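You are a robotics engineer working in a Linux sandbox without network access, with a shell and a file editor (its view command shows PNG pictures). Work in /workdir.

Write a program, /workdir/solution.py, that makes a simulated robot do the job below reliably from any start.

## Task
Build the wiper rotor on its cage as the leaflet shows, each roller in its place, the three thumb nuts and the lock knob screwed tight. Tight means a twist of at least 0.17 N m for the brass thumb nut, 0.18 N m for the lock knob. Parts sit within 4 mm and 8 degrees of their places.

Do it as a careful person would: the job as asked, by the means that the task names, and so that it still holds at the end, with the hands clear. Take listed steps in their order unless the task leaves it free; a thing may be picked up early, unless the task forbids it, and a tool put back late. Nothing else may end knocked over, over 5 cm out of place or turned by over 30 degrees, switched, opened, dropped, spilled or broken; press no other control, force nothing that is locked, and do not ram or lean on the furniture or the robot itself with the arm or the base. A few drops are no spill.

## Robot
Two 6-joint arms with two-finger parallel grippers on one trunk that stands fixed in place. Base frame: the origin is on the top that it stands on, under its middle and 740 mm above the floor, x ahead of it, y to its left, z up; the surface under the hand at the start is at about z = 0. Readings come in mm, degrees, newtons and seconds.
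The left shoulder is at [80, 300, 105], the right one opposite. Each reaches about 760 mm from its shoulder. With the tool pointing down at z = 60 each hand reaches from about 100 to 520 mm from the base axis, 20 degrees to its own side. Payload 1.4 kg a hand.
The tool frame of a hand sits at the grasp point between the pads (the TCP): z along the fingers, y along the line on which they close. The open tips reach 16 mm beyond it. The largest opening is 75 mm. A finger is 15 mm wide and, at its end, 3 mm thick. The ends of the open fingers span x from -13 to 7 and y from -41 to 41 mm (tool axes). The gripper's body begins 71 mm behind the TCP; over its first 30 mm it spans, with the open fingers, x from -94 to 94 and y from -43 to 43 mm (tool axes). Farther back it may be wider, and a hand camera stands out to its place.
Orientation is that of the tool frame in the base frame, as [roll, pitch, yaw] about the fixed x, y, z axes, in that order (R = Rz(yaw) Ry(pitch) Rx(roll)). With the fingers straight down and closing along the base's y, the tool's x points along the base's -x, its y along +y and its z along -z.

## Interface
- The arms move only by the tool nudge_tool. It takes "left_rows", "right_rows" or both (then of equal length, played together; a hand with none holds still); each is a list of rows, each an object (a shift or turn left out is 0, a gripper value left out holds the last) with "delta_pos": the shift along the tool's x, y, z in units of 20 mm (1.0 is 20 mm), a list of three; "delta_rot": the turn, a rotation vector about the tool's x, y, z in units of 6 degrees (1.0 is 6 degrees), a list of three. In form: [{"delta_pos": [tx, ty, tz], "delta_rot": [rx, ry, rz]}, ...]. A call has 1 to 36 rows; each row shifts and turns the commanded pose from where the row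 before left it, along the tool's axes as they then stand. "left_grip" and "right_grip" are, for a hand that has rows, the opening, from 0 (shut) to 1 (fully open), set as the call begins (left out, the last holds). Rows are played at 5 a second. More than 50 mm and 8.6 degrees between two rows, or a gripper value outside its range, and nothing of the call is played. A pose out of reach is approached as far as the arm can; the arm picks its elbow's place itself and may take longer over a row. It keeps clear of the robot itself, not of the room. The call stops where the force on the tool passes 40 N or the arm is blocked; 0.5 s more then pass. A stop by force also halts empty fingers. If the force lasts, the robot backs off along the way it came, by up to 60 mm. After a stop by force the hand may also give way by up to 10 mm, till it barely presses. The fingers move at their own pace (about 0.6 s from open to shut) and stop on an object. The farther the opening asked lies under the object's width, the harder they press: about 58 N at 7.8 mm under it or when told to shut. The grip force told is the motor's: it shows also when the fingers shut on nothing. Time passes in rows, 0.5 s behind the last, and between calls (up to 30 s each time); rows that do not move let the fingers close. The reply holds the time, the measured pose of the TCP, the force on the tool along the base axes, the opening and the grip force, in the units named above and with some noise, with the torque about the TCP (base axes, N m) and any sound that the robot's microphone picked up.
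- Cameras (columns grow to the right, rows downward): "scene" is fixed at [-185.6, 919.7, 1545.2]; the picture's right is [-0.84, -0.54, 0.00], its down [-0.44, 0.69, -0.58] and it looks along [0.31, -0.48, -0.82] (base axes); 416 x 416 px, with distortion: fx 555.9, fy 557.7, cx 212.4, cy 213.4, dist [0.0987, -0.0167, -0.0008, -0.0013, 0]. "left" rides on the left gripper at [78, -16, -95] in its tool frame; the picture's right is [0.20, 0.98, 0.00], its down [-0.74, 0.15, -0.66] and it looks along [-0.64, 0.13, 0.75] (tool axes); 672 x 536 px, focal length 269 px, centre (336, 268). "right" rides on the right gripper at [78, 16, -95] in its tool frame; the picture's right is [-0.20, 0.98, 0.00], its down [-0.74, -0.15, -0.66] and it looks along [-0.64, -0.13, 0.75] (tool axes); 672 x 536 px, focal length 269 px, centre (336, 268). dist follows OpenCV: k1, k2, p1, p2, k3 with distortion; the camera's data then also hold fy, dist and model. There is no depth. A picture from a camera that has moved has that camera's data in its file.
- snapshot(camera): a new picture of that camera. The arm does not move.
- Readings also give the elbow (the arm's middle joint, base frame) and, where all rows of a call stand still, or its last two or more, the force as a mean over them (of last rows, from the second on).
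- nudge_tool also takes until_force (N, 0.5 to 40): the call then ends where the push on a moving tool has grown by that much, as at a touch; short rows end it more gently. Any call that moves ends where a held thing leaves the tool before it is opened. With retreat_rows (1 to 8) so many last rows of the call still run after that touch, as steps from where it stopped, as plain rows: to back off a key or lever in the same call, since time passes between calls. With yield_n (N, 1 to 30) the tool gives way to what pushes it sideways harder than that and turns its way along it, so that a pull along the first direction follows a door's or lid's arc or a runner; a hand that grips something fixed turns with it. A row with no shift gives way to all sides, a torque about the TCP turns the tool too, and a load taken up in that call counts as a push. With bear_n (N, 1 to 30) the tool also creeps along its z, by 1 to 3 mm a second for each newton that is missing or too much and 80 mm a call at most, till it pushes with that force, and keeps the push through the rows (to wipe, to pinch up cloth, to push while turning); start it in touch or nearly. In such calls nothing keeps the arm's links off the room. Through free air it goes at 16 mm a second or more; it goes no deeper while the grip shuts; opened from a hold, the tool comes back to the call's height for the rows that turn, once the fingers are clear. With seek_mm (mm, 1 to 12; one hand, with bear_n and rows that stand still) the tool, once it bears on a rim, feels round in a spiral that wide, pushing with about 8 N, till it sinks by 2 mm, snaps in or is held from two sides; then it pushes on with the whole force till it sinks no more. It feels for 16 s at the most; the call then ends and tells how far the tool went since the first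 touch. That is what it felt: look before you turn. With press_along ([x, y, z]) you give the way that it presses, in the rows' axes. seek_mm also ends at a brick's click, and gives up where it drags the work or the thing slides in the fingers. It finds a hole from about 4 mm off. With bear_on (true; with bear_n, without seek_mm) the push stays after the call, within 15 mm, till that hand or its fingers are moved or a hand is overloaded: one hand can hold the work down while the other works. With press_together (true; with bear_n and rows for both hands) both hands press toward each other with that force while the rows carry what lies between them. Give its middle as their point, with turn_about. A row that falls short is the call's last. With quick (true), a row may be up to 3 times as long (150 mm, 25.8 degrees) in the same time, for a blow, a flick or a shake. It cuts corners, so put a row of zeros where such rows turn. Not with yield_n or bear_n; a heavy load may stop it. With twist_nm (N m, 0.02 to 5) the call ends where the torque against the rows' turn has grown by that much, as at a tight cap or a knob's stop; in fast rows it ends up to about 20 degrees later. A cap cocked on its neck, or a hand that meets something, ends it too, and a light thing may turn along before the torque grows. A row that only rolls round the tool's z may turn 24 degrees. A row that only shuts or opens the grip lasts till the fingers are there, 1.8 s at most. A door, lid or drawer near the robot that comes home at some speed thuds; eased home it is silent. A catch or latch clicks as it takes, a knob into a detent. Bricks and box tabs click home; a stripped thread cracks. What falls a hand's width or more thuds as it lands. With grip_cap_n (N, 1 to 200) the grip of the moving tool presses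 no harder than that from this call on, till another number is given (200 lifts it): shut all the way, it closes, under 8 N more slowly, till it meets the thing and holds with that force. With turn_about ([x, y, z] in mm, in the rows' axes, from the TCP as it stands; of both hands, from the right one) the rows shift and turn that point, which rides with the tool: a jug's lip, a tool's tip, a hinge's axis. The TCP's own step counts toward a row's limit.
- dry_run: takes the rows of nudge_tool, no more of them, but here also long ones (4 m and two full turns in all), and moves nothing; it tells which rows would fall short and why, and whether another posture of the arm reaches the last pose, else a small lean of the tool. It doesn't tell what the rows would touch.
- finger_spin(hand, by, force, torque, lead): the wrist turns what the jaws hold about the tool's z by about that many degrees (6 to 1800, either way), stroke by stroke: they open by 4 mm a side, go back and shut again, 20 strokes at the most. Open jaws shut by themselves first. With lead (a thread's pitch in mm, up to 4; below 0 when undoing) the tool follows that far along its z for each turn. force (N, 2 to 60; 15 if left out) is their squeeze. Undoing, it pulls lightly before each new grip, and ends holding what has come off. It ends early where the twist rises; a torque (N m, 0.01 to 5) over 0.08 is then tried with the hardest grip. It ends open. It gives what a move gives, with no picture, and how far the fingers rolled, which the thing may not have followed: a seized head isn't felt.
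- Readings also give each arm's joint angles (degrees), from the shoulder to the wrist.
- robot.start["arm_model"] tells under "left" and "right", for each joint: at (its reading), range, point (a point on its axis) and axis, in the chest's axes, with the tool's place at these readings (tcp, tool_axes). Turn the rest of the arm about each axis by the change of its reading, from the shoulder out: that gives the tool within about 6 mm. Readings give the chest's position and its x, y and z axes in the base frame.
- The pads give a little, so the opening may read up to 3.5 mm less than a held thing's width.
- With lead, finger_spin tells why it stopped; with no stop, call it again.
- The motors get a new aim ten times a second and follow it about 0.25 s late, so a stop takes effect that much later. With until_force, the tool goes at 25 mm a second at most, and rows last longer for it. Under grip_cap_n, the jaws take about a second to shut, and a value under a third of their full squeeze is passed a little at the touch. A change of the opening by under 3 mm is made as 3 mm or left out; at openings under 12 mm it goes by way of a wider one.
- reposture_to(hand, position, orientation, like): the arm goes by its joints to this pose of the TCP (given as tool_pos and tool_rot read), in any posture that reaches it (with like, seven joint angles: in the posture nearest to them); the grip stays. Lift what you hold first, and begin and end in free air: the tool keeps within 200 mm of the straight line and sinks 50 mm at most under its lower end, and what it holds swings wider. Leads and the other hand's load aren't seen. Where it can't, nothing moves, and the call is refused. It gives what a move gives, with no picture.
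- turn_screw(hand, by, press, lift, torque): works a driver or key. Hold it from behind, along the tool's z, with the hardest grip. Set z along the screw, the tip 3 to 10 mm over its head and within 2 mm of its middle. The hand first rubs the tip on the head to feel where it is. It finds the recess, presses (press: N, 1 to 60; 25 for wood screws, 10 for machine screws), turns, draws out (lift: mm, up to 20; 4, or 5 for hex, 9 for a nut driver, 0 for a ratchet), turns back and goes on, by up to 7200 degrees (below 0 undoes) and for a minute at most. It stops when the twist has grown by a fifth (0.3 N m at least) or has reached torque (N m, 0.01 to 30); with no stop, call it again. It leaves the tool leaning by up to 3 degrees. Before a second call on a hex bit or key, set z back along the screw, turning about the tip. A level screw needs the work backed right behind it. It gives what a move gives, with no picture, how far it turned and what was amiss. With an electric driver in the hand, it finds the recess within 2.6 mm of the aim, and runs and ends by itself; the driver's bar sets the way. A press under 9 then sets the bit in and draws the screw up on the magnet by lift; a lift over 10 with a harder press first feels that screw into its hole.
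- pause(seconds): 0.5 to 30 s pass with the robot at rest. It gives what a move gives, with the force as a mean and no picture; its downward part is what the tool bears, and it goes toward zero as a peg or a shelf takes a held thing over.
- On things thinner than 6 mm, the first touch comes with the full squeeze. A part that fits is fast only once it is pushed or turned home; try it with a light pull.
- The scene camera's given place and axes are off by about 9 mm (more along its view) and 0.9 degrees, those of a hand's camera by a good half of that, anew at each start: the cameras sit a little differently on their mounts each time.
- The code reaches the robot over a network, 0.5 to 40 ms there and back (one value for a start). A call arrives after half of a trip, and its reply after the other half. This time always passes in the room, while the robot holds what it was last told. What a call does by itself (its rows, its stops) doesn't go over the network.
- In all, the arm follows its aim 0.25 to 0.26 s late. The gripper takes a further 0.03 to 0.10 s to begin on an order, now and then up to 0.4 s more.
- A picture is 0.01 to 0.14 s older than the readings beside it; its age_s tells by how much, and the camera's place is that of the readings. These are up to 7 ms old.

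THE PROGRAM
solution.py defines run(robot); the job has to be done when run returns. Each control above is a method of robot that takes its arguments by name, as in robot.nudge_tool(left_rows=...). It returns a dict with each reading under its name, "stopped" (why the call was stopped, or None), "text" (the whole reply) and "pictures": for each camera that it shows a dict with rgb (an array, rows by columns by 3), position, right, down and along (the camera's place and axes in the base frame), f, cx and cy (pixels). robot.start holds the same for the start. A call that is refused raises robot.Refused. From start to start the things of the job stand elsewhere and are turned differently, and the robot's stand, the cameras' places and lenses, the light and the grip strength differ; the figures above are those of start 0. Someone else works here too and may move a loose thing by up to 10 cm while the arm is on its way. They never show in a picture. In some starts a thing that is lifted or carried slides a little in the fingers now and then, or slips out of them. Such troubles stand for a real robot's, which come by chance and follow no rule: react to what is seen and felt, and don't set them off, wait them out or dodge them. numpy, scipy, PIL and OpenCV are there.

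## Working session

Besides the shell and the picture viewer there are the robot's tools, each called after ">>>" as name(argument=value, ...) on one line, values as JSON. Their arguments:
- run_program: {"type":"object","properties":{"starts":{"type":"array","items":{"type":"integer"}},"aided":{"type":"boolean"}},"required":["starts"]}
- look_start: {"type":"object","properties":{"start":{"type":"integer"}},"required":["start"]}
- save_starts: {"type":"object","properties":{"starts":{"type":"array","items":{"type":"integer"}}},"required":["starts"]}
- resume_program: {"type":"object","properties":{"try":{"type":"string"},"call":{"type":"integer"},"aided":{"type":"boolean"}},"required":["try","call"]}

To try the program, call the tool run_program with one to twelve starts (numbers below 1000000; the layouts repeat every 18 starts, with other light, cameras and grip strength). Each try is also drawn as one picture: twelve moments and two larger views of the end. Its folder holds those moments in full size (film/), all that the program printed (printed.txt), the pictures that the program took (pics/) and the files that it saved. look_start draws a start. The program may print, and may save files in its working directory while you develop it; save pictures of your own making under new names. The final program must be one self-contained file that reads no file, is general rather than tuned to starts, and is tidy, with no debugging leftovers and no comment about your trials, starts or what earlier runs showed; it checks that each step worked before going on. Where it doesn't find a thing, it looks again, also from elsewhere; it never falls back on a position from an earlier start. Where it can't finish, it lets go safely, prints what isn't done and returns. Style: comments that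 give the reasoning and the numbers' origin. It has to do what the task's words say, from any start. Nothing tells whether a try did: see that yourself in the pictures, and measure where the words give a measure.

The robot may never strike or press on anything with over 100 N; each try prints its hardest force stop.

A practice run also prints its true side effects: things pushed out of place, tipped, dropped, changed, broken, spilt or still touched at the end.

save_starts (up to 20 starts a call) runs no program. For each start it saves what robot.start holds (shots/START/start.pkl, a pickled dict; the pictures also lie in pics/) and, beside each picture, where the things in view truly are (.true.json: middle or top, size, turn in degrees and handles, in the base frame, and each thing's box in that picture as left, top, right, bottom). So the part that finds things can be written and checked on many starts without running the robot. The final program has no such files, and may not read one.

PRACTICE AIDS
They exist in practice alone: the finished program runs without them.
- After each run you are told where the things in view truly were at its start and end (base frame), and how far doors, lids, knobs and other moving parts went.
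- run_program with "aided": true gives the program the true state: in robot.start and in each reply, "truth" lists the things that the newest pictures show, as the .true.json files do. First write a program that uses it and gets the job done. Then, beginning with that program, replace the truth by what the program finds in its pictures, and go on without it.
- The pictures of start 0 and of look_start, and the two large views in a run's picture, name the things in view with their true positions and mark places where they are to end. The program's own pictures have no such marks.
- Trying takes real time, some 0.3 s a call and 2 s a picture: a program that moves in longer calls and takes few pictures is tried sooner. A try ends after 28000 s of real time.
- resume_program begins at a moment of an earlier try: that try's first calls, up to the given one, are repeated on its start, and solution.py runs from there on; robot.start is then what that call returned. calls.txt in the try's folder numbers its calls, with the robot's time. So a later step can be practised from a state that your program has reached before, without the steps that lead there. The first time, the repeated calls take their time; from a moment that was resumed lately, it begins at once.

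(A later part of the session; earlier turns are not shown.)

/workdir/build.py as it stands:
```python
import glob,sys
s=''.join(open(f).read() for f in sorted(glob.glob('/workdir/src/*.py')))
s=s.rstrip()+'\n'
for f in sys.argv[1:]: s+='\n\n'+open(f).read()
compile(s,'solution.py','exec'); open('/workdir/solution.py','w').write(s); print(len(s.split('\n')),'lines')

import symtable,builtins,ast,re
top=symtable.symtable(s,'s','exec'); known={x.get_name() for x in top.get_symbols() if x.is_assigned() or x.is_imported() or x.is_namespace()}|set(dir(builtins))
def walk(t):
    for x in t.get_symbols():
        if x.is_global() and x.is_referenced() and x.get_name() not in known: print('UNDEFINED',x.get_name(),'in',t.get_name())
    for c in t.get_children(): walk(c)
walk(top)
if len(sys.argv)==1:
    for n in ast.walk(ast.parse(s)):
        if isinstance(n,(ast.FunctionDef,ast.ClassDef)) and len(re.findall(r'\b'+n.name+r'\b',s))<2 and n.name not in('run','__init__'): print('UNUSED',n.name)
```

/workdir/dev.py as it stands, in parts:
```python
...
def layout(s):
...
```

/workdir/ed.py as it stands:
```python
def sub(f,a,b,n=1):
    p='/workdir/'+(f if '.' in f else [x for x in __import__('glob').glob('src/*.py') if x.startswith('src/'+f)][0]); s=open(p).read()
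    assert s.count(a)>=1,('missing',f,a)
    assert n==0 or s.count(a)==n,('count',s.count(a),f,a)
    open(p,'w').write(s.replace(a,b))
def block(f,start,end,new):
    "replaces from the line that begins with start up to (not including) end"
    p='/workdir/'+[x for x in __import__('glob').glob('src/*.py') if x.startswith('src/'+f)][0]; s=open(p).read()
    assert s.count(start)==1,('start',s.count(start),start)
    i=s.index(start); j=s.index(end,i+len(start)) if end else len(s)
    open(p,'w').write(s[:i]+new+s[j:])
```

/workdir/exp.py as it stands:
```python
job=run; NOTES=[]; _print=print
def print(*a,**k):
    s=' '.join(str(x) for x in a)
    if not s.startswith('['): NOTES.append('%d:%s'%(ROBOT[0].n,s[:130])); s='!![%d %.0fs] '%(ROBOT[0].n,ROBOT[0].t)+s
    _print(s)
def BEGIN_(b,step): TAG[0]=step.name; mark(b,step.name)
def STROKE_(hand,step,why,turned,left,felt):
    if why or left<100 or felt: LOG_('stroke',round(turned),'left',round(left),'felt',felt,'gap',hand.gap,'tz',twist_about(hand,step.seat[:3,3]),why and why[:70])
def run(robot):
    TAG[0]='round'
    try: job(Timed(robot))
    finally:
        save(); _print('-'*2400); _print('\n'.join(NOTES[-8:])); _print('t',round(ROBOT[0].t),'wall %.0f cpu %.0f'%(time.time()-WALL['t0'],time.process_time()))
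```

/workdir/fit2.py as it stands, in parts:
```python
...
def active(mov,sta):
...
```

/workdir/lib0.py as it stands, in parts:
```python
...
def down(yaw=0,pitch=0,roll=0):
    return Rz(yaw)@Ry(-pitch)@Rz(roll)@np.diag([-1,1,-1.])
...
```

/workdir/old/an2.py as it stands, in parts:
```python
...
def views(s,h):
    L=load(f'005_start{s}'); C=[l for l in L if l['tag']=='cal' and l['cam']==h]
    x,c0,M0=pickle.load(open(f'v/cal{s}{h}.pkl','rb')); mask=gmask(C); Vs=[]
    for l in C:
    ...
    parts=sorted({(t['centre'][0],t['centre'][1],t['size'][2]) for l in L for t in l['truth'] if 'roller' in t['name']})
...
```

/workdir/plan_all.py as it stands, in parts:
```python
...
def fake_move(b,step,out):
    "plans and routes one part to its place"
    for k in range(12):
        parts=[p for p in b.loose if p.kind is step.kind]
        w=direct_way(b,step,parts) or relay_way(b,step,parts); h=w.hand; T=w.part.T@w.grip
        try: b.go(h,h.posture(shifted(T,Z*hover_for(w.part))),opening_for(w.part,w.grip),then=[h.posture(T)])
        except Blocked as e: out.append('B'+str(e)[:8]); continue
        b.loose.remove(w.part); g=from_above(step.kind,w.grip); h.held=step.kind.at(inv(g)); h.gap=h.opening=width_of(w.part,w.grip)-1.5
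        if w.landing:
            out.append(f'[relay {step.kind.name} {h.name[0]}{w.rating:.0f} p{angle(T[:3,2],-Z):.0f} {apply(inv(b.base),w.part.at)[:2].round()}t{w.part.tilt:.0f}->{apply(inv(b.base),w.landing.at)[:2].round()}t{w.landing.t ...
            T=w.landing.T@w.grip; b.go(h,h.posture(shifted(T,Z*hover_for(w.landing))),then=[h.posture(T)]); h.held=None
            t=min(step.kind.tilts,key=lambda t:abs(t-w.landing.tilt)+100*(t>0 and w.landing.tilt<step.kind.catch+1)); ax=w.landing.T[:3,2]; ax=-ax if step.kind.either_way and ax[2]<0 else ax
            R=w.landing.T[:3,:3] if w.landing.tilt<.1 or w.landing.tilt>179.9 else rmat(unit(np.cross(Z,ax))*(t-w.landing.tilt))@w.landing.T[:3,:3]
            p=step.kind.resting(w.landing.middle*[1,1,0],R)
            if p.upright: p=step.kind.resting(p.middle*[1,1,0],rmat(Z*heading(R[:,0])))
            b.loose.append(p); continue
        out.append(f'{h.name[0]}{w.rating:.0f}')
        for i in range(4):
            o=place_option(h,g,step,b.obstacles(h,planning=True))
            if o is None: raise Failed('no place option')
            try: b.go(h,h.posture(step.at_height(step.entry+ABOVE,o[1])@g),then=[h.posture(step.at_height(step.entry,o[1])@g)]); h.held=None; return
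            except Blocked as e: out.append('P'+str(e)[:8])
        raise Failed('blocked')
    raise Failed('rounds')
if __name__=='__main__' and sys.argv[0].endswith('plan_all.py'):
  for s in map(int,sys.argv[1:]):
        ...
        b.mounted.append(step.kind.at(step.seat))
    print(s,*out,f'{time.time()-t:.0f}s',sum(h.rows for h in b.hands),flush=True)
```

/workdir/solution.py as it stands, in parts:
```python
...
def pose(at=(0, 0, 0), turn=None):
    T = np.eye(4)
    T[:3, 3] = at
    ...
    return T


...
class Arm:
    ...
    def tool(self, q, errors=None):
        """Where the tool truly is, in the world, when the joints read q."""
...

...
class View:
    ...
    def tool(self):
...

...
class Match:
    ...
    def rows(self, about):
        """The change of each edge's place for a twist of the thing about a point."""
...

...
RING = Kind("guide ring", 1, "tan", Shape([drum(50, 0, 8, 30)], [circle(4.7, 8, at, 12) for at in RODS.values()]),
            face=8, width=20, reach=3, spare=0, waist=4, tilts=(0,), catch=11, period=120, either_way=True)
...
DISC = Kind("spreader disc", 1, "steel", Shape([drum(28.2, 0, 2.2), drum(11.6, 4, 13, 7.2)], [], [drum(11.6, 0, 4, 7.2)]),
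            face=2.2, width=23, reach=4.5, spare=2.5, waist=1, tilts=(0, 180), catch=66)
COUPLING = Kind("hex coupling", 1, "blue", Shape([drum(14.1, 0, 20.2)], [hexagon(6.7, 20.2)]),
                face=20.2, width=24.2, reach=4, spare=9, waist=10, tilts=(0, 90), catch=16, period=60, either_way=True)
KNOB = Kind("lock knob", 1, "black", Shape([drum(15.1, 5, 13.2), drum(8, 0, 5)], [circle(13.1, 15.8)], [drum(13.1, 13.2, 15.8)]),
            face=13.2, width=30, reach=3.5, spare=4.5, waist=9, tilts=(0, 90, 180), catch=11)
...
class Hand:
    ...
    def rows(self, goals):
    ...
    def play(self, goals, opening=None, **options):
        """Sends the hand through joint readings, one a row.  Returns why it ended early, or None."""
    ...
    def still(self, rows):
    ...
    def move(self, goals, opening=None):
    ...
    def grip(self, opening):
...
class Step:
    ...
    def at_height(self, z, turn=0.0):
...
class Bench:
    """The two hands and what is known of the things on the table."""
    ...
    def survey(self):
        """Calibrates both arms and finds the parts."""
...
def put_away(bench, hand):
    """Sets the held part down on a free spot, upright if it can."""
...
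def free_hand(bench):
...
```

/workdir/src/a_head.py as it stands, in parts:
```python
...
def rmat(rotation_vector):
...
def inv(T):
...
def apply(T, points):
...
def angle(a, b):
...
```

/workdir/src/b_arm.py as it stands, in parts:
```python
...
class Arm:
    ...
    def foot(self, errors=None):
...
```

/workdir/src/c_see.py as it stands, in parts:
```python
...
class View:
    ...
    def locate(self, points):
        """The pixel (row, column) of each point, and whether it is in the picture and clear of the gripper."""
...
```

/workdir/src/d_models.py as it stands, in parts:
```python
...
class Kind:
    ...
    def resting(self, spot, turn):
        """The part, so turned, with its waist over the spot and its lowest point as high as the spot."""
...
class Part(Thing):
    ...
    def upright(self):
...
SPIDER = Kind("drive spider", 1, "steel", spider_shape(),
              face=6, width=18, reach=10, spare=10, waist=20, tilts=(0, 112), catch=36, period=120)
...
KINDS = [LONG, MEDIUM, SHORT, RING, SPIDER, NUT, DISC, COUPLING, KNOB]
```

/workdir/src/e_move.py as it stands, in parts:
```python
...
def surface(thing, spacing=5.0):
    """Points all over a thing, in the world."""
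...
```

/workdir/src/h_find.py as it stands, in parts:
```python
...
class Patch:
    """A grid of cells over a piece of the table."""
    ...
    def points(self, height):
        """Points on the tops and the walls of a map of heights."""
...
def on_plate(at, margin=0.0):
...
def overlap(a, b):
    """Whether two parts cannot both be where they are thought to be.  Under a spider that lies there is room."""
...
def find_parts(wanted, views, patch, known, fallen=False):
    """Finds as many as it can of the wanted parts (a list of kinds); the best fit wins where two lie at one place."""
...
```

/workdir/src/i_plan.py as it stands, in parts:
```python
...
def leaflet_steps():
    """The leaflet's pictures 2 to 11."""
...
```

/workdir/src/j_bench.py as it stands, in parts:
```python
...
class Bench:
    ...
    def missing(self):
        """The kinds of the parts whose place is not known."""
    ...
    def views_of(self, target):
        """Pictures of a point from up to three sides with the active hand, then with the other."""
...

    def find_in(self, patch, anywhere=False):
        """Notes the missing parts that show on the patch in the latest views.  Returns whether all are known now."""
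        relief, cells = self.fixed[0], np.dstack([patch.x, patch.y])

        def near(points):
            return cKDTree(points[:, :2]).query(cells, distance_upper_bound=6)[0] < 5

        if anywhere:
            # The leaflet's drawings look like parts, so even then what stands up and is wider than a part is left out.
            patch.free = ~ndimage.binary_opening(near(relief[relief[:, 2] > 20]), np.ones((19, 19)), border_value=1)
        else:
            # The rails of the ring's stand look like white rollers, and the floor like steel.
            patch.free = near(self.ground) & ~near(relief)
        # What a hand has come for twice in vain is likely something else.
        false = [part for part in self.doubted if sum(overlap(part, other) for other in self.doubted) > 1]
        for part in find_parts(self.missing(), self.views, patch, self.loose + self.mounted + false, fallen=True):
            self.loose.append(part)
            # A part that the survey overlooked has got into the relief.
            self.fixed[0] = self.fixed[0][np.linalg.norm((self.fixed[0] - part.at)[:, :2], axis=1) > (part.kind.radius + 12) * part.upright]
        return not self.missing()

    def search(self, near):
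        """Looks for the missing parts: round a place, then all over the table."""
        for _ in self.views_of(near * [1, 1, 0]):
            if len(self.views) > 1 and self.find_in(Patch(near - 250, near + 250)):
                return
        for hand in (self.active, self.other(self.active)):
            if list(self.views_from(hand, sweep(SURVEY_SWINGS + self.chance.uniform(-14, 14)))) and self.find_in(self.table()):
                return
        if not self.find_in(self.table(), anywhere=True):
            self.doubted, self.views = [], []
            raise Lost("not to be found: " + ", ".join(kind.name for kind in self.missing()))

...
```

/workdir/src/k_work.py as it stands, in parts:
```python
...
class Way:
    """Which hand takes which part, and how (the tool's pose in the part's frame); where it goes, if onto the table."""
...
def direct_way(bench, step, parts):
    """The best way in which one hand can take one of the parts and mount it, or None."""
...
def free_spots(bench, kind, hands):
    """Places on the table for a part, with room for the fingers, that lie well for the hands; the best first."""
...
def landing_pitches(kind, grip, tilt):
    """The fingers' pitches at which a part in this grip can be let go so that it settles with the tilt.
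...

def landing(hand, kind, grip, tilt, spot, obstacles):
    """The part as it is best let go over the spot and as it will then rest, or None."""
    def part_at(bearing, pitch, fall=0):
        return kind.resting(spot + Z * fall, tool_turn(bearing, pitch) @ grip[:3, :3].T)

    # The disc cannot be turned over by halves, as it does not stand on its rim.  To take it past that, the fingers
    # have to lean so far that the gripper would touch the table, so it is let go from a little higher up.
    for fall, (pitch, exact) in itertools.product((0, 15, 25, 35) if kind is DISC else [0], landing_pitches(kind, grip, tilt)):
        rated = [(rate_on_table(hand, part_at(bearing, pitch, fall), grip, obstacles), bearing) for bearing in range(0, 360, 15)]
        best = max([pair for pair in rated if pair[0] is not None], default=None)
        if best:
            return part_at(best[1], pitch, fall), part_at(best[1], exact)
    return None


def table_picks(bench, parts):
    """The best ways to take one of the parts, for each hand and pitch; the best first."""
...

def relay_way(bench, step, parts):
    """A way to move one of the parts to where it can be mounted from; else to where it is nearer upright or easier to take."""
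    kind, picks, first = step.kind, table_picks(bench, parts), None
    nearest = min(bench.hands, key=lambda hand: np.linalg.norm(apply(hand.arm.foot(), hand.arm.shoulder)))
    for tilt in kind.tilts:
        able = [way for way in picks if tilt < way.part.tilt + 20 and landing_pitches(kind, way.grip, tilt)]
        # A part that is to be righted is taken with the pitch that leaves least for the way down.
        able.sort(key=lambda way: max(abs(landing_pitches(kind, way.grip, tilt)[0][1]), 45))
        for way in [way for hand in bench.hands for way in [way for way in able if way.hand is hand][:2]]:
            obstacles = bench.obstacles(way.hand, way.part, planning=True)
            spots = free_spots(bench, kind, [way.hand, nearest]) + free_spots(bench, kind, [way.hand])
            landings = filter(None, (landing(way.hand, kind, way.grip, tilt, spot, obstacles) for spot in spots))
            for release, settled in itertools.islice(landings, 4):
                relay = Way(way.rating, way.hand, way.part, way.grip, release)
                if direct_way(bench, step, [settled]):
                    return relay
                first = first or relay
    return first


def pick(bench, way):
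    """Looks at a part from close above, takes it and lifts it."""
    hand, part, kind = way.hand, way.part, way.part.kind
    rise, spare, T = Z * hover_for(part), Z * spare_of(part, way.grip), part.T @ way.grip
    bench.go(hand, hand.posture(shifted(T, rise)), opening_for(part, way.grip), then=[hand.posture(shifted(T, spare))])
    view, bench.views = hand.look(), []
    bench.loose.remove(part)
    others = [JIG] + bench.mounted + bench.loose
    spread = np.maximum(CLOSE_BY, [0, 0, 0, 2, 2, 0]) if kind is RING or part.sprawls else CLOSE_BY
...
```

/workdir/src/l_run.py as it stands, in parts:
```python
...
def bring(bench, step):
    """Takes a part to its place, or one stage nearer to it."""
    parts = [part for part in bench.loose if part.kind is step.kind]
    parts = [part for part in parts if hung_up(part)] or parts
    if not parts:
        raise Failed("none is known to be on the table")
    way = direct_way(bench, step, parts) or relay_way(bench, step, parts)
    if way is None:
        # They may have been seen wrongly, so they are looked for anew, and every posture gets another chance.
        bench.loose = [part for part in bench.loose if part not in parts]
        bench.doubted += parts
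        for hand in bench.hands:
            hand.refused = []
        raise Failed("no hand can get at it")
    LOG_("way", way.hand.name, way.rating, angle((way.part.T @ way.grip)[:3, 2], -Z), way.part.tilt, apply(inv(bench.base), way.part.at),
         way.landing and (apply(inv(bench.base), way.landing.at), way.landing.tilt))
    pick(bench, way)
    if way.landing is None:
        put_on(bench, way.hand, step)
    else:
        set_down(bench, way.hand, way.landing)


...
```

```bash
cd /workdir && export OMP_NUM_THREADS=1 && cat > flips.py <<'EOF'
# offline: a fallen part at a random place; how many relays till it is mounted?  python3 flips.py seed count kind:tilt ...
exec(open('plan_all.py').read())
rng=np.random.default_rng(int(sys.argv[1]))
for spec in sys.argv[3:]:
  name,tilt=spec.split(':'); kind=[k for k in KINDS if name in k.name][0]; tilt=float(tilt)
  for n in range(int(sys.argv[2])):
    s=int(rng.integers(18)); b=layout(s); steps=leaflet_steps(); i=[j for j,st in enumerate(steps) if st.kind is kind][0]
    for st in steps[:i]:
        b.loose.remove([p for p in b.loose if p.kind is st.kind][0]); b.mounted.append(st.kind.at(st.seat))
    old=[p for p in b.loose if p.kind is kind][0]; b.loose.remove(old)
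    tree=cKDTree(np.vstack(b.fixed+[surface(p,4) for p in b.loose+b.mounted]))
    while True:
        at=old.at*[1,1,0]*rng.uniform(.55,1)+np.r_[rng.normal(0,45,2),0]
        p=kind.resting(at,rmat(Z*rng.uniform(0,360))@rmat(-Y*tilt))
        if tree.query(surface(p,4))[0].min()>3 and not on_plate(at,5) and 130<apply(inv(b.base),at)[0]<520: break
    b.loose.append(p); out=[]; t=time.time()
    try: fake_move(b,steps[i],out)
    except (Failed,IndexError,AttributeError) as e: out.append(f'<<FAIL {e}>>')
    print(s,spec,apply(inv(b.base),at)[:2].round(),*[o.replace(kind.name,'') for o in out][:7],f'{time.time()-t:.0f}s',flush=True)
EOF
(timeout 560 python3 flips.py 1 12 spider:112 > v/f1.txt 2>&1 &) ; timeout 560 python3 flips.py 2 5 disc:180 nut:180 knob:180 nut:45 > v/f2.txt 2>&1; sleep 5; cut -c1-330 v/f1.txt v/f2.txt
```

```text
8 spider:112 [195. -19.] [relay  r-3 p45 [187.  -3.]t112->[182. 118.]t25] r5 12s
9 spider:112 [ 383. -406.] [relay  r-4 p50 [ 395. -392.]t112->[ 261. -560.]t25] r6 5s
6 spider:112 [ 477. -336.] [relay  r-1 p50 [ 496. -338.]t112->[ 403. -485.]t25] r5 5s
7 spider:112 [ 235. -249.] [relay  r0 p10 [ 216. -252.]t112->[ 334. -491.]t112] [relay  r3 p30 [ 334. -491.]t112->[185.  62.]t112] [relay  l-4 p50 [185.  62.]t112->[343.  96.]t25] r4 25s
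15 spider:112 [347. -67.] [relay  l-15 p50 [340. -84.]t112->[346. 467.]t25] l5 11s
8 spider:112 [140.  -5.] [relay  l-3 p50 [153. -18.]t112->[344. 466.]t25] l5 7s
5 spider:112 [ 324. -204.] [relay  r2 p30 [ 311. -218.]t112->[236. -73.]t112] [relay  l-12 p40 [236. -73.]t112->[342. 469.]t36] l5 27s
8 spider:112 [160. -70.] [relay  r1 p35 [164. -52.]t112->[179. 117.]t36] r5 11s
15 spider:112 [ 373. -137.] [relay  r1 p30 [ 363. -153.]t112->[237. -53.]t112] [relay  l-14 p50 [237. -53.]t112->[346. 467.]t25] l5 14s
14 spider:112 [232. -22.] [relay  l-1 p50 [239. -39.]t112->[228. 268.]t25] l4 9s
4 spider:112 [ 225. -379.] [relay  r-9 p30 [ 226. -360.]t112->[ 359. -417.]t36] r6 5s
6 spider:112 [ 508. -369.] [relay  r2 p30 [ 492. -361.]t112->[ 374. -531.]t112] [relay  r3 p30 [ 374. -531.]t112->[ 180. -544.]t112] [relay  r3 p30 [ 180. -544.]t112->[ 394. -451.]t112] [relay  r3 p30 [ 394. -451.]t112->[ 180. -544.]t112] [relay  r3 p30 [ 180. -544.]t112->[ 394. -451.]t112] [relay  r3 p30 [ 394. -451.]t112->[ 18
15 disc:180 [262.  52.] [relay  l-7 p50 [262.  52.]t180->[349. 461.]t72] l3 18s
4 disc:180 [252. -48.] [relay  l-6 p50 [252. -48.]t180->[190.  81.]t72] r-1 20s
3 disc:180 [ 230. -114.] [relay  l-8 p50 [ 230. -114.]t180->[389. 299.]t72] l0 33s
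11 disc:180 [ 417. -573.] [relay  r-7 p50 [ 417. -573.]t180->[209.   0.]t72] r3 12s
4 disc:180 [255. -38.] [relay  l-6 p50 [255. -38.]t180->[190.  81.]t72] r-1 16s
8 nut:180 [ 225. -115.] r-2 17s
10 nut:180 [ 227. -180.] r-3 7s
8 nut:180 [ 315. -229.] r-2 19s
17 nut:180 [ 293. -565.] r-1 9s
3 nut:180 [ 309. -197.] l-6 26s
15 knob:180 [163.  41.] [relay  l-0 p45 [163.  41.]t180->[345. 468.]t94] l-14 18s
11 knob:180 [ 132. -332.] [relay  r-10 p40 [ 132. -332.]t180->[205.  -8.]t94] l-14 11s
4 knob:180 [ 339. -362.] [relay  r-1 p45 [ 339. -362.]t180->[ 296. -534.]t94] r-12 12s
5 knob:180 [236.  34.] [relay  l-0 p45 [236.  34.]t180->[346. 468.]t94] l-11 20s
13 knob:180 [ 317. -375.] [relay  r-0 p45 [ 317. -375.]t180->[ 296. -534.]t94] r-11 9s
5 nut:45 [ 466. -116.] l-6 16s
12 nut:45 [ 479. -148.] r-4 3s
1 nut:45 [262. 127.] r-6 4s
13 nut:45 [ 295. -318.] r-1 6s
9 nut:45 [ 219. -114.] r-7 38s
```

```bash
cd /workdir && export OMP_NUM_THREADS=1 && cat > t1.py <<'EOF'
exec(open('plan_all.py').read())
b=layout(6); steps=leaflet_steps()
for st in steps[:13]:
    b.loose.remove([p for p in b.loose if p.kind is st.kind][0]); b.mounted.append(st.kind.at(st.seat))
b.loose=[p for p in b.loose if p.kind is not SPIDER]; L=list(b.loose)
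for at in ([394,-451],[300,-300],[250,-100],[180,-544]):
  row=[]
  for turn in range(0,360,30):
    p=SPIDER.resting(apply(b.base,at+[0]),b.base[:3,:3]@rmat(Z*turn)@rmat(-Y*112)); b.loose=L+[p]
    P=table_picks(b,[p]); ok=[w for w in P if landing_pitches(SPIDER,w.grip,0)]
    row.append(f'{turn}:{len(P)}/{len(ok)}'+('(%d>%d)'%(angle((p.T@ok[0].grip)[:3,2],-Z),landing_pitches(SPIDER,ok[0].grip,0)[0][0]) if ok else ''))
  print(at,*row,flush=True)
EOF
time python3 t1.py
```

```text
[394, -451] 0:10/3(35>-41) 30:16/9(35>-41) 60:27/10(35>-41) 90:22/0 120:10/0 150:11/0 180:10/0 210:16/0 240:27/3(10>66) 270:22/10(35>-41) 300:10/3(35>-41) 330:11/4(35>-41)
[300, -300] 0:13/4(35>-41) 30:13/4(35>-41) 60:24/11(35>-41) 90:31/8(10>66) 120:26/3(10>66) 150:13/1(10>66) 180:13/1(10>66) 210:13/1(10>66) 240:24/3(10>66) 270:31/7(10>66) 300:26/11(35>-41) 330:13/4(35>-41)
[250, -100] 0:31/20(35>-41) 30:10/4(35>-41) 60:18/4(35>-41) 90:24/6(35>-41) 120:38/11(35>-41) 150:34/1(25>61) 180:31/0 210:10/0 240:18/2(35>-41) 270:24/5(35>-41) 300:38/8(35>-41) 330:34/15(35>-41)
[180, -544] 0:24/11(35>-41) 30:32/7(10>66) 60:23/2(10>66) 90:13/1(10>66) 120:12/0 150:13/1(10>66) 180:24/2(10>66) 210:32/9(35>-41) 240:23/11(35>-41) 270:13/4(35>-41) 300:12/4(35>-41) 330:13/4(35>-41)
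real	0m18.196s
user	0m17.843s
sys	0m0.212s
```

```bash
cd /workdir && export OMP_NUM_THREADS=1 && cat > t2.py <<'EOF'
from ed import *
sub('k','''def landing(hand, kind, grip, tilt, spot, obstacles):
    """The part as it is best let go over the spot and as it will then rest, or None."""
''','''def landing(bench, hand, kind, grip, tilt, spot, obstacles):
    """The part as it is best let go over the spot and as it will then rest, or None."""
''')
sub('k','''        best = max([pair for pair in rated if pair[0] is not None], default=None)
        if best:
            return part_at(best[1], pitch, fall), part_at(best[1], exact)
''','''        # At the best bearing, what lies would lie to the arm just as awkwardly as before; so chance has a say.
        best = max([(rating + bench.chance.normal(0, 3 * (tilt > 0)), bearing) for rating, bearing in rated if rating is not None], default=None)
        if best:
            return part_at(best[1], pitch, fall), part_at(best[1], exact)
''')
sub('k','landing(way.hand, kind,','landing(bench, way.hand, kind,')
sub('k','landing(hand, kind, grip, tilt, spot, obstacles)\n            if found','landing(bench, hand, kind, grip, tilt, spot, obstacles)\n            if found')
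block('j','    def find_in(self','    def search(self','''    def open_cells(self, patch, anywhere):
        """The patch, with those cells marked as free on which a part may have come to lie."""
        relief, cells = self.fixed[0], np.dstack([patch.x, patch.y])

        def near(points):
            return cKDTree(points[:, :2]).query(cells, distance_upper_bound=6)[0] < 5

        if anywhere:
            # The leaflet's drawings look like parts, so even then what stands up and is wider than a part is left out.
            patch.free = ~ndimage.binary_opening(near(relief[relief[:, 2] > 20]), np.ones((19, 19)), border_value=1)
        else:
            # The rails of the ring's stand look like white rollers, and the floor like steel.
            patch.free = near(self.ground) & ~near(relief)
        return patch

    def find_in(self, patch, anywhere=False):
        """Notes the missing parts that show on the patch in the latest views.  Returns whether all are known now."""
        def find(kinds, patch):
            # What has twice turned out not to be there is likely something else.
            false = [part for part in self.doubted if sum(overlap(part, other) for other in self.doubted) > 1]
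            return find_parts(kinds, self.views, self.open_cells(patch, anywhere), self.loose + self.mounted + false, fallen=True)

        for guess in find(self.missing(), patch):
            # From afar much may pass for a part, so each find has to stand the test of pictures aimed at it.
            close = [view for view in self.views if np.linalg.norm(view.eye - guess.middle) < 300 and view.locate(guess.middle)[1]]
            if len(close) < 2:
                close += itertools.islice(self.views_of(guess.middle), 2)
            found = find([guess.kind], Patch(guess.middle - 110, guess.middle + 110)) if close else []
            self.loose += found
            self.doubted += [] if found else [guess]
            for part in found:
                # A part that the survey overlooked has got into the relief.
                self.fixed[0] = self.fixed[0][np.linalg.norm((self.fixed[0] - part.at)[:, :2], axis=1) > (part.kind.radius + 12) * part.upright]
        return not self.missing()

''')
EOF
python3 t2.py && sed -i 's/    old=\[p for p in b.loose if p.kind is kind\]\[0\]; b.loose.remove(old)/    old=[p for p in b.loose if p.kind is kind][0]; b.loose=[p for p in b.loose if p.kind is not kind]/' flips.py && python3 build.py && (timeout 500 python3 flips.py 1 14 spider:112 > v/f1.txt 2>&1 &) ; timeout 500 python3 flips.py 2 4 nut:180 nut:45 nut:90 knob:90 coupling:90 > v/f2.txt 2>&1; sleep 5; cut -c1-260 v/f1.txt v/f2.txt
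```

```text
2369 lines
UNDEFINED LOG_ in gauge
UNDEFINED LOG_ in seen_on_rod
UNDEFINED LOG_ in pick
UNDEFINED LOG_ in set_down
UNDEFINED LOG_ in lower
UNDEFINED LOG_ in screw
UNDEFINED STROKE_ in screw
UNDEFINED LOG_ in bring
UNDEFINED BEGIN_ in run
8 spider:112 [195. -19.] [relay  r-3 p45 [187.  -3.]t112->[182. 118.]t25] r5 11s
9 spider:112 [ 383. -406.] [relay  r-4 p50 [ 395. -392.]t112->[ 261. -560.]t25] r6 5s
6 spider:112 [ 477. -336.] [relay  r-1 p50 [ 496. -338.]t112->[ 403. -485.]t25] r5 6s
7 spider:112 [ 235. -249.] [relay  r0 p10 [ 216. -252.]t112->[ 363. -487.]t112] [relay  r-4 p50 [ 363. -487.]t112->[182.  78.]t25] r5 12s
15 spider:112 [347. -67.] [relay  l-15 p50 [340. -84.]t112->[346. 467.]t25] l5 11s
8 spider:112 [140.  -5.] [relay  l-3 p50 [153. -18.]t112->[344. 466.]t25] l5 6s
5 spider:112 [ 324. -204.] [relay  r2 p30 [ 311. -218.]t112->[249. -79.]t112] [relay  l-3 p50 [249. -79.]t112->[344. 466.]t25] l5 15s
8 spider:112 [160. -70.] [relay  r1 p35 [164. -52.]t112->[179. 117.]t36] r5 9s
15 spider:112 [ 373. -137.] [relay  r1 p30 [ 363. -153.]t112->[250. -59.]t112] [relay  l-2 p45 [250. -59.]t112->[344. 466.]t25] l5 12s
14 spider:112 [232. -22.] [relay  l-1 p50 [239. -39.]t112->[228. 268.]t25] l4 7s
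4 spider:112 [ 225. -379.] [relay  r-9 p30 [ 226. -360.]t112->[ 359. -417.]t36] r6 5s
6 spider:112 [ 508. -369.] [relay  r2 p30 [ 492. -361.]t112->[ 389. -521.]t112] [relay  r1 p30 [ 389. -521.]t112->[ 184. -542.]t112] [relay  r2 p30 [ 184. -542.]t112->[ 392. -466.]t112] [relay  r1 p30 [ 392. -466.]t112->[ 180. -544.]t112] [relay  r3 p30 [ 180.
8 spider:112 [178.   1.] [relay  l-3 p50 [175. -17.]t112->[344. 466.]t25] l5 10s
11 spider:112 [ 318. -496.] [relay  r2 p30 [ 312. -479.]t112->[209. -19.]t112] [relay  l-3 p50 [209. -19.]t112->[362.  36.]t25] r3 18s
15 nut:180 [173.   8.] [relay  l-0 p45 [173.   8.]t180->[298. 536.]t96] l-19 23s
4 nut:180 [ 505. -312.] [relay  r-2 p45 [ 505. -312.]t180->[ 370. -411.]t101] r-28 30s
12 nut:180 [450. -76.] [relay  l-2 p45 [450. -76.]t180->[199.  22.]t96] r-29 27s
12 nut:180 [ 505. -140.] [relay  l-4 p45 [ 505. -140.]t180->[196.  26.]t96] l-27 49s
4 nut:45 [ 385. -369.] r-4 15s
8 nut:45 [ 299. -153.] [relay  l-7 p30 [ 303. -158.]t45->[390. 300.]t0] l-3 12s
3 nut:45 [ 288. -279.] r-8 2s
7 nut:45 [ 177. -141.] r-4 12s
11 nut:90 [ 489. -483.] [relay  r-1 p0 [ 490. -474.]t90->[203.   2.]t51] r-4 23s
11 nut:90 [ 515. -418.] [relay  r-5 p0 [ 513. -409.]t90->[203.   2.]t51] r-4 24s
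8 nut:90 [ 295. -276.] [relay  r0 p45 [ 304. -276.]t90->[189.   1.]t6] r-1 22s
16 nut:90 [ 422. -300.] [relay  r-1 p0 [ 414. -297.]t90->[ 345. -456.]t45] r-4 7s
4 knob:90 [ 339. -362.] [relay  r2 p30 [ 330. -364.]t90->[ 295. -532.]t90] r-15 13s
5 knob:90 [236.  34.] r-15 2s
13 knob:90 [ 317. -375.] [relay  r1 p45 [ 326. -377.]t90->[ 290. -540.]t4] r2 7s
5 knob:90 [206. 108.] l-13 11s
17 coupling:90 [ 342. -156.] [relay  l-7 p45 [ 352. -158.]t90->[191.   0.]t6] r3 12s
16 coupling:90 [208. -96.] l-13 11s
6 coupling:90 [ 487. -167.] [relay  r2 p30 [ 478. -171.]t90->[ 342. -465.]t90] r-14 8s
10 coupling:90 [211. -96.] r-15 9s
```

```bash
cd /workdir && export OMP_NUM_THREADS=1 && cat > t2.py <<'EOF'
from ed import *
sub('k','bench.chance.normal(0, 3 * (tilt > 0))','bench.chance.normal(0, 8 * (tilt > 0))')
block('k','def relay_way(','def pick(bench','''def prospect(bench, step, part):
    """How well a part would lie there: by the way to mount it or, failing that, by whether it could be turned nearer upright."""
    way = direct_way(bench, step, [part])
    if way is not None:
        return max(way.rating, -35)
    lower_tilts = [tilt for tilt in part.kind.tilts if tilt < part.tilt - 20]
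    if part.upright or any(landing_pitches(part.kind, way.grip, tilt) for way in table_picks(bench, [part]) for tilt in lower_tilts):
        return -40 - round(part.tilt / 20)
    return -60


def relays(bench, step, parts):
    """Ways to move one of the parts to another spot, rated by how it would lie there; those that set it upright first."""
    kind, picks = step.kind, table_picks(bench, parts)
    nearest = min(bench.hands, key=lambda hand: np.linalg.norm(apply(hand.arm.foot(), hand.arm.shoulder)))
    for tilt in kind.tilts:
        able = [way for way in picks if tilt < way.part.tilt + 20 and landing_pitches(kind, way.grip, tilt)]
        # A part that is to be righted is taken with the pitch that leaves least for the way down.
        able.sort(key=lambda way: max(abs(landing_pitches(kind, way.grip, tilt)[0][1]), 45))
        for way in [way for hand in bench.hands for way in [way for way in able if way.hand is hand][:2]]:
            obstacles = bench.obstacles(way.hand, way.part, planning=True)
            spots = free_spots(bench, kind, [way.hand, nearest]) + free_spots(bench, kind, [way.hand])
            landings = filter(None, (landing(bench, way.hand, kind, way.grip, tilt, spot, obstacles) for spot in spots))
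            for release, settled in itertools.islice(landings, 4):
                yield Way(prospect(bench, step, settled), way.hand, way.part, way.grip, release)


def best_way(bench, step, parts):
    """The way to mount one of the parts or, if there is none or only an awkward one, to move it first; else None."""
    best = direct_way(bench, step, parts)
    others = relays(bench, step, parts)
    # A rating under -16 means steep fingers and only a few mm of room, which is worth a detour for a part that lies.
    while best is None or best.rating < (-35 if best.part.upright else -16):
        way = next(others, None)
        if way is None:
            break
        if best is None or way.rating > best.rating + 5 * (best.landing is None):
            best = way
    return best


''')
sub('l','direct_way(bench, step, parts) or relay_way(bench, step, parts)','best_way(bench, step, parts)')
sub('plan_all.py','direct_way(b,step,parts) or relay_way(b,step,parts)','best_way(b,step,parts)')
EOF
python3 t2.py && python3 build.py | grep -v '_ in' ; (timeout 500 python3 flips.py 1 14 spider:112 > v/f1.txt 2>&1 &) ; timeout 500 python3 flips.py 2 4 nut:180 long:90 short:90  > v/f2.txt 2>&1; sleep 5; cut -c1-260 v/f1.txt v/f2.txt
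```

```text
2390 lines
8 spider:112 [195. -19.] [relay  r5 p45 [187.  -3.]t112->[182. 118.]t25] r5 9s
9 spider:112 [ 383. -406.] [relay  r5 p50 [ 395. -392.]t112->[ 261. -560.]t25] r6 5s
6 spider:112 [ 477. -336.] [relay  r4 p50 [ 496. -338.]t112->[ 403. -485.]t25] r5 6s
7 spider:112 [ 235. -249.] [relay  r-46 p10 [ 216. -252.]t112->[ 363. -487.]t112] [relay  r5 p50 [ 363. -487.]t112->[182.  78.]t25] r5 18s
15 spider:112 [347. -67.] [relay  l5 p50 [340. -84.]t112->[346. 467.]t25] l5 10s
8 spider:112 [140.  -5.] [relay  l5 p50 [153. -18.]t112->[344. 466.]t25] l5 6s
5 spider:112 [ 324. -204.] [relay  r-46 p30 [ 311. -218.]t112->[249. -79.]t112] [relay  l4 p50 [249. -79.]t112->[344. 466.]t25] l5 17s
8 spider:112 [160. -70.] [relay  r5 p35 [164. -52.]t112->[179. 117.]t36] r5 6s
15 spider:112 [ 373. -137.] [relay  r-46 p30 [ 363. -153.]t112->[250. -59.]t112] [relay  l4 p45 [250. -59.]t112->[344. 466.]t25] l5 12s
14 spider:112 [232. -22.] [relay  l4 p50 [239. -39.]t112->[228. 268.]t25] l4 5s
4 spider:112 [ 225. -379.] [relay  r5 p30 [ 226. -360.]t112->[ 359. -417.]t36] r6 3s
6 spider:112 [ 508. -369.] [relay  r-60 p30 [ 492. -361.]t112->[ 389. -521.]t112] [relay  r-46 p30 [ 389. -521.]t112->[196.  82.]t112] [relay  l1 p50 [196.  82.]t112->[343. 155.]t25] l2 15s
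8 spider:112 [178.   1.] [relay  l5 p50 [175. -17.]t112->[344. 466.]t25] l5 6s
11 spider:112 [ 318. -496.] [relay  r-46 p30 [ 312. -479.]t112->[209. -19.]t112] [relay  l4 p50 [209. -19.]t112->[362.  36.]t25] r3 13s
15 nut:180 [173.   8.] [relay  r-19 p45 [173.   8.]t180->[ 181. -103.]t96] [relay  l-1 p45 [ 181. -103.]t90->[350. 461.]t6] l0 93s
4 nut:180 [ 505. -312.] [relay  r-29 p45 [ 505. -312.]t180->[ 366. -428.]t101] [relay  r-4 p35 [ 365. -428.]t90->[188.  21.]t16] r-4 43s
12 nut:180 [450. -76.] [relay  r-26 p45 [450. -76.]t180->[ 296. -534.]t96] [relay  r-3 p45 [ 296. -534.]t90->[ 349. -461.]t6] r-3 67s
12 nut:180 [ 505. -140.] [relay  r-24 p45 [ 505. -140.]t180->[ 296. -534.]t96] [relay  r-3 p45 [ 296. -534.]t90->[ 349. -461.]t6] r-3 58s
4 long:90 [509. 140.] l-15 16s
8 long:90 [369. 181.] [relay  l1 p45 [383. 165.]t90->[349. 461.]t4] l1 5s
3 long:90 [419. 128.] [relay  l-8 p30 [399. 134.]t90->[375. 460.]t90] l-8 7s
7 long:90 [357. 141.] [relay  l0 p45 [377. 137.]t90->[189.  19.]t4] r0 10s
14 short:90 [505.  58.] [relay  l-11 p30 [495.  53.]t90->[199.  43.]t90] r-11 11s
10 short:90 [252. 219.] l-11 2s
8 short:90 [159.  97.] [relay  l-12 p35 [170.  97.]t90->[370. 431.]t90] l-12 9s
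16 short:90 [215. 192.] [relay  l-14 p25 [204. 196.]t90->[195.  10.]t90] l-14 5s
```

```bash
cd /workdir && grep -n "def best_way" -A14 src/k_work.py | head -20; grep -n "best_way" src/l_run.py plan_all.py; pgrep -af python | head
```

```text
129:def best_way(bench, step, parts):
130-    """The way to mount one of the parts or, if there is none or only an awkward one, to move it first; else None."""
131-    best = direct_way(bench, step, parts)
132-    others = relays(bench, step, parts)
133-    # A rating under -16 means steep fingers and only a few mm of room, which is worth a detour for a part that lies.
134-    while best is None or best.rating < (-35 if best.part.upright else -16):
135-        way = next(others, None)
136-        if way is None:
137-            break
138-        if best is None or way.rating > best.rating + 5 * (best.landing is None):
139-            best = way
140-    return best
141-
142-
143-def pick(bench, way):
src/l_run.py:10:    way = best_way(bench, step, parts)
plan_all.py:6:        w=best_way(b,step,parts); h=w.hand; T=w.part.T@w.grip
```

```bash
cd /workdir && cat > drill.py <<'EOF'
# ---- development only: drops parts again and again early on their way, and recovers them; nothing is screwed
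class TestDrop(Exception): pass
class Done(Exception): pass
DROP={'rng':None,'plan':None,'real':True}
_settle=Hand.settle; _put_on=put_on; _mount=mount; _steps=leaflet_steps
def settle(self,q,rows=(),opening=None):
    if self.held is not None and DROP['plan'] and len(rows)>8:
        k=min(DROP['plan'],len(rows)-4); DROP['plan']=None
        self.move(list(rows[:k])); why=self.play(list(rows[k:k+3]),self.gap+20); self.play(self.still(3),0)
        T=inv(self.arm.foot())@self.tool
        print('Trouble with the %s: TEST DROP at %s'%(self.held.kind.name,np.round(T[:3,3])))
        raise TestDrop
    return _settle(self,q,rows,opening)
Hand.settle=settle
def put_on(bench,hand,step):
    if DROP['left']>0: DROP['plan']=int(DROP['rng'].integers(3,20)); DROP['left']-=1
    elif not DROP['real']: put_away(bench,hand); raise Done
    try: _put_on(bench,hand,step)
    finally: DROP['plan']=None
def leaflet_steps():
    s=_steps(); return [s[0],s[2],s[6],s[13],s[14],s[15],s[17],s[18],s[19]]
def job(robot):
    b=Bench(robot); b.survey(); ok=True; res=[]
    DROP['rng']=np.random.default_rng(int(abs(sum(robot.start['left_tool_pos'])*1000+sum(robot.start['right_tool_pos'])*10)))
    for step in leaflet_steps():
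        BEGIN_(b,step); DROP['left']={SPIDER:2,DISC:2,KNOB:2}.get(step.kind,1); DROP['real']=step.kind is not RING and ok
        for h in b.hands: h.refused=[]
        while True:
            try:
                part=_mount(b,step); b.mounted.append(step.kind.at(step.at_height(step.rest) if step.threaded else step.seat)); res.append(step.kind.name[:6]+' ok')
            except TestDrop: continue
            except Done:
                res.append(step.kind.name[:6]+' ok-')
                try: b.search(b.active.tool[:3,3])
                except Failed as e: print('after setting down:',e); b.mounted+= [k.at(pose(Z*-500)) for k in b.missing()]
            except Failed as e:
                print('GAVE UP',e); res.append(step.kind.name[:6]+' FAIL(%d left)'%DROP['left']); ok=ok and step.kind not in (SPIDER,DISC,COUPLING)
                try: free_hand(b)
                except Failed: b.active.held=None; b.active.grip(60)
                b.mounted+= [k.at(pose(Z*-500)) for k in b.missing()]
            b.pending=None; break
    NOTES[:]=[', '.join(res)]
EOF
python3 build.py hooks.py exp.py drill.py; sed -i 's/^job=run; NOTES/job=run; NOTES/' exp.py; tail -5 solution.py
```

```text
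2497 lines
UNDEFINED STATE in restore
                try: free_hand(b)
                except Failed: b.active.held=None; b.active.grip(60)
                b.mounted+= [k.at(pose(Z*-500)) for k in b.missing()]
            b.pending=None; break
    NOTES[:]=[', '.join(res)]
```

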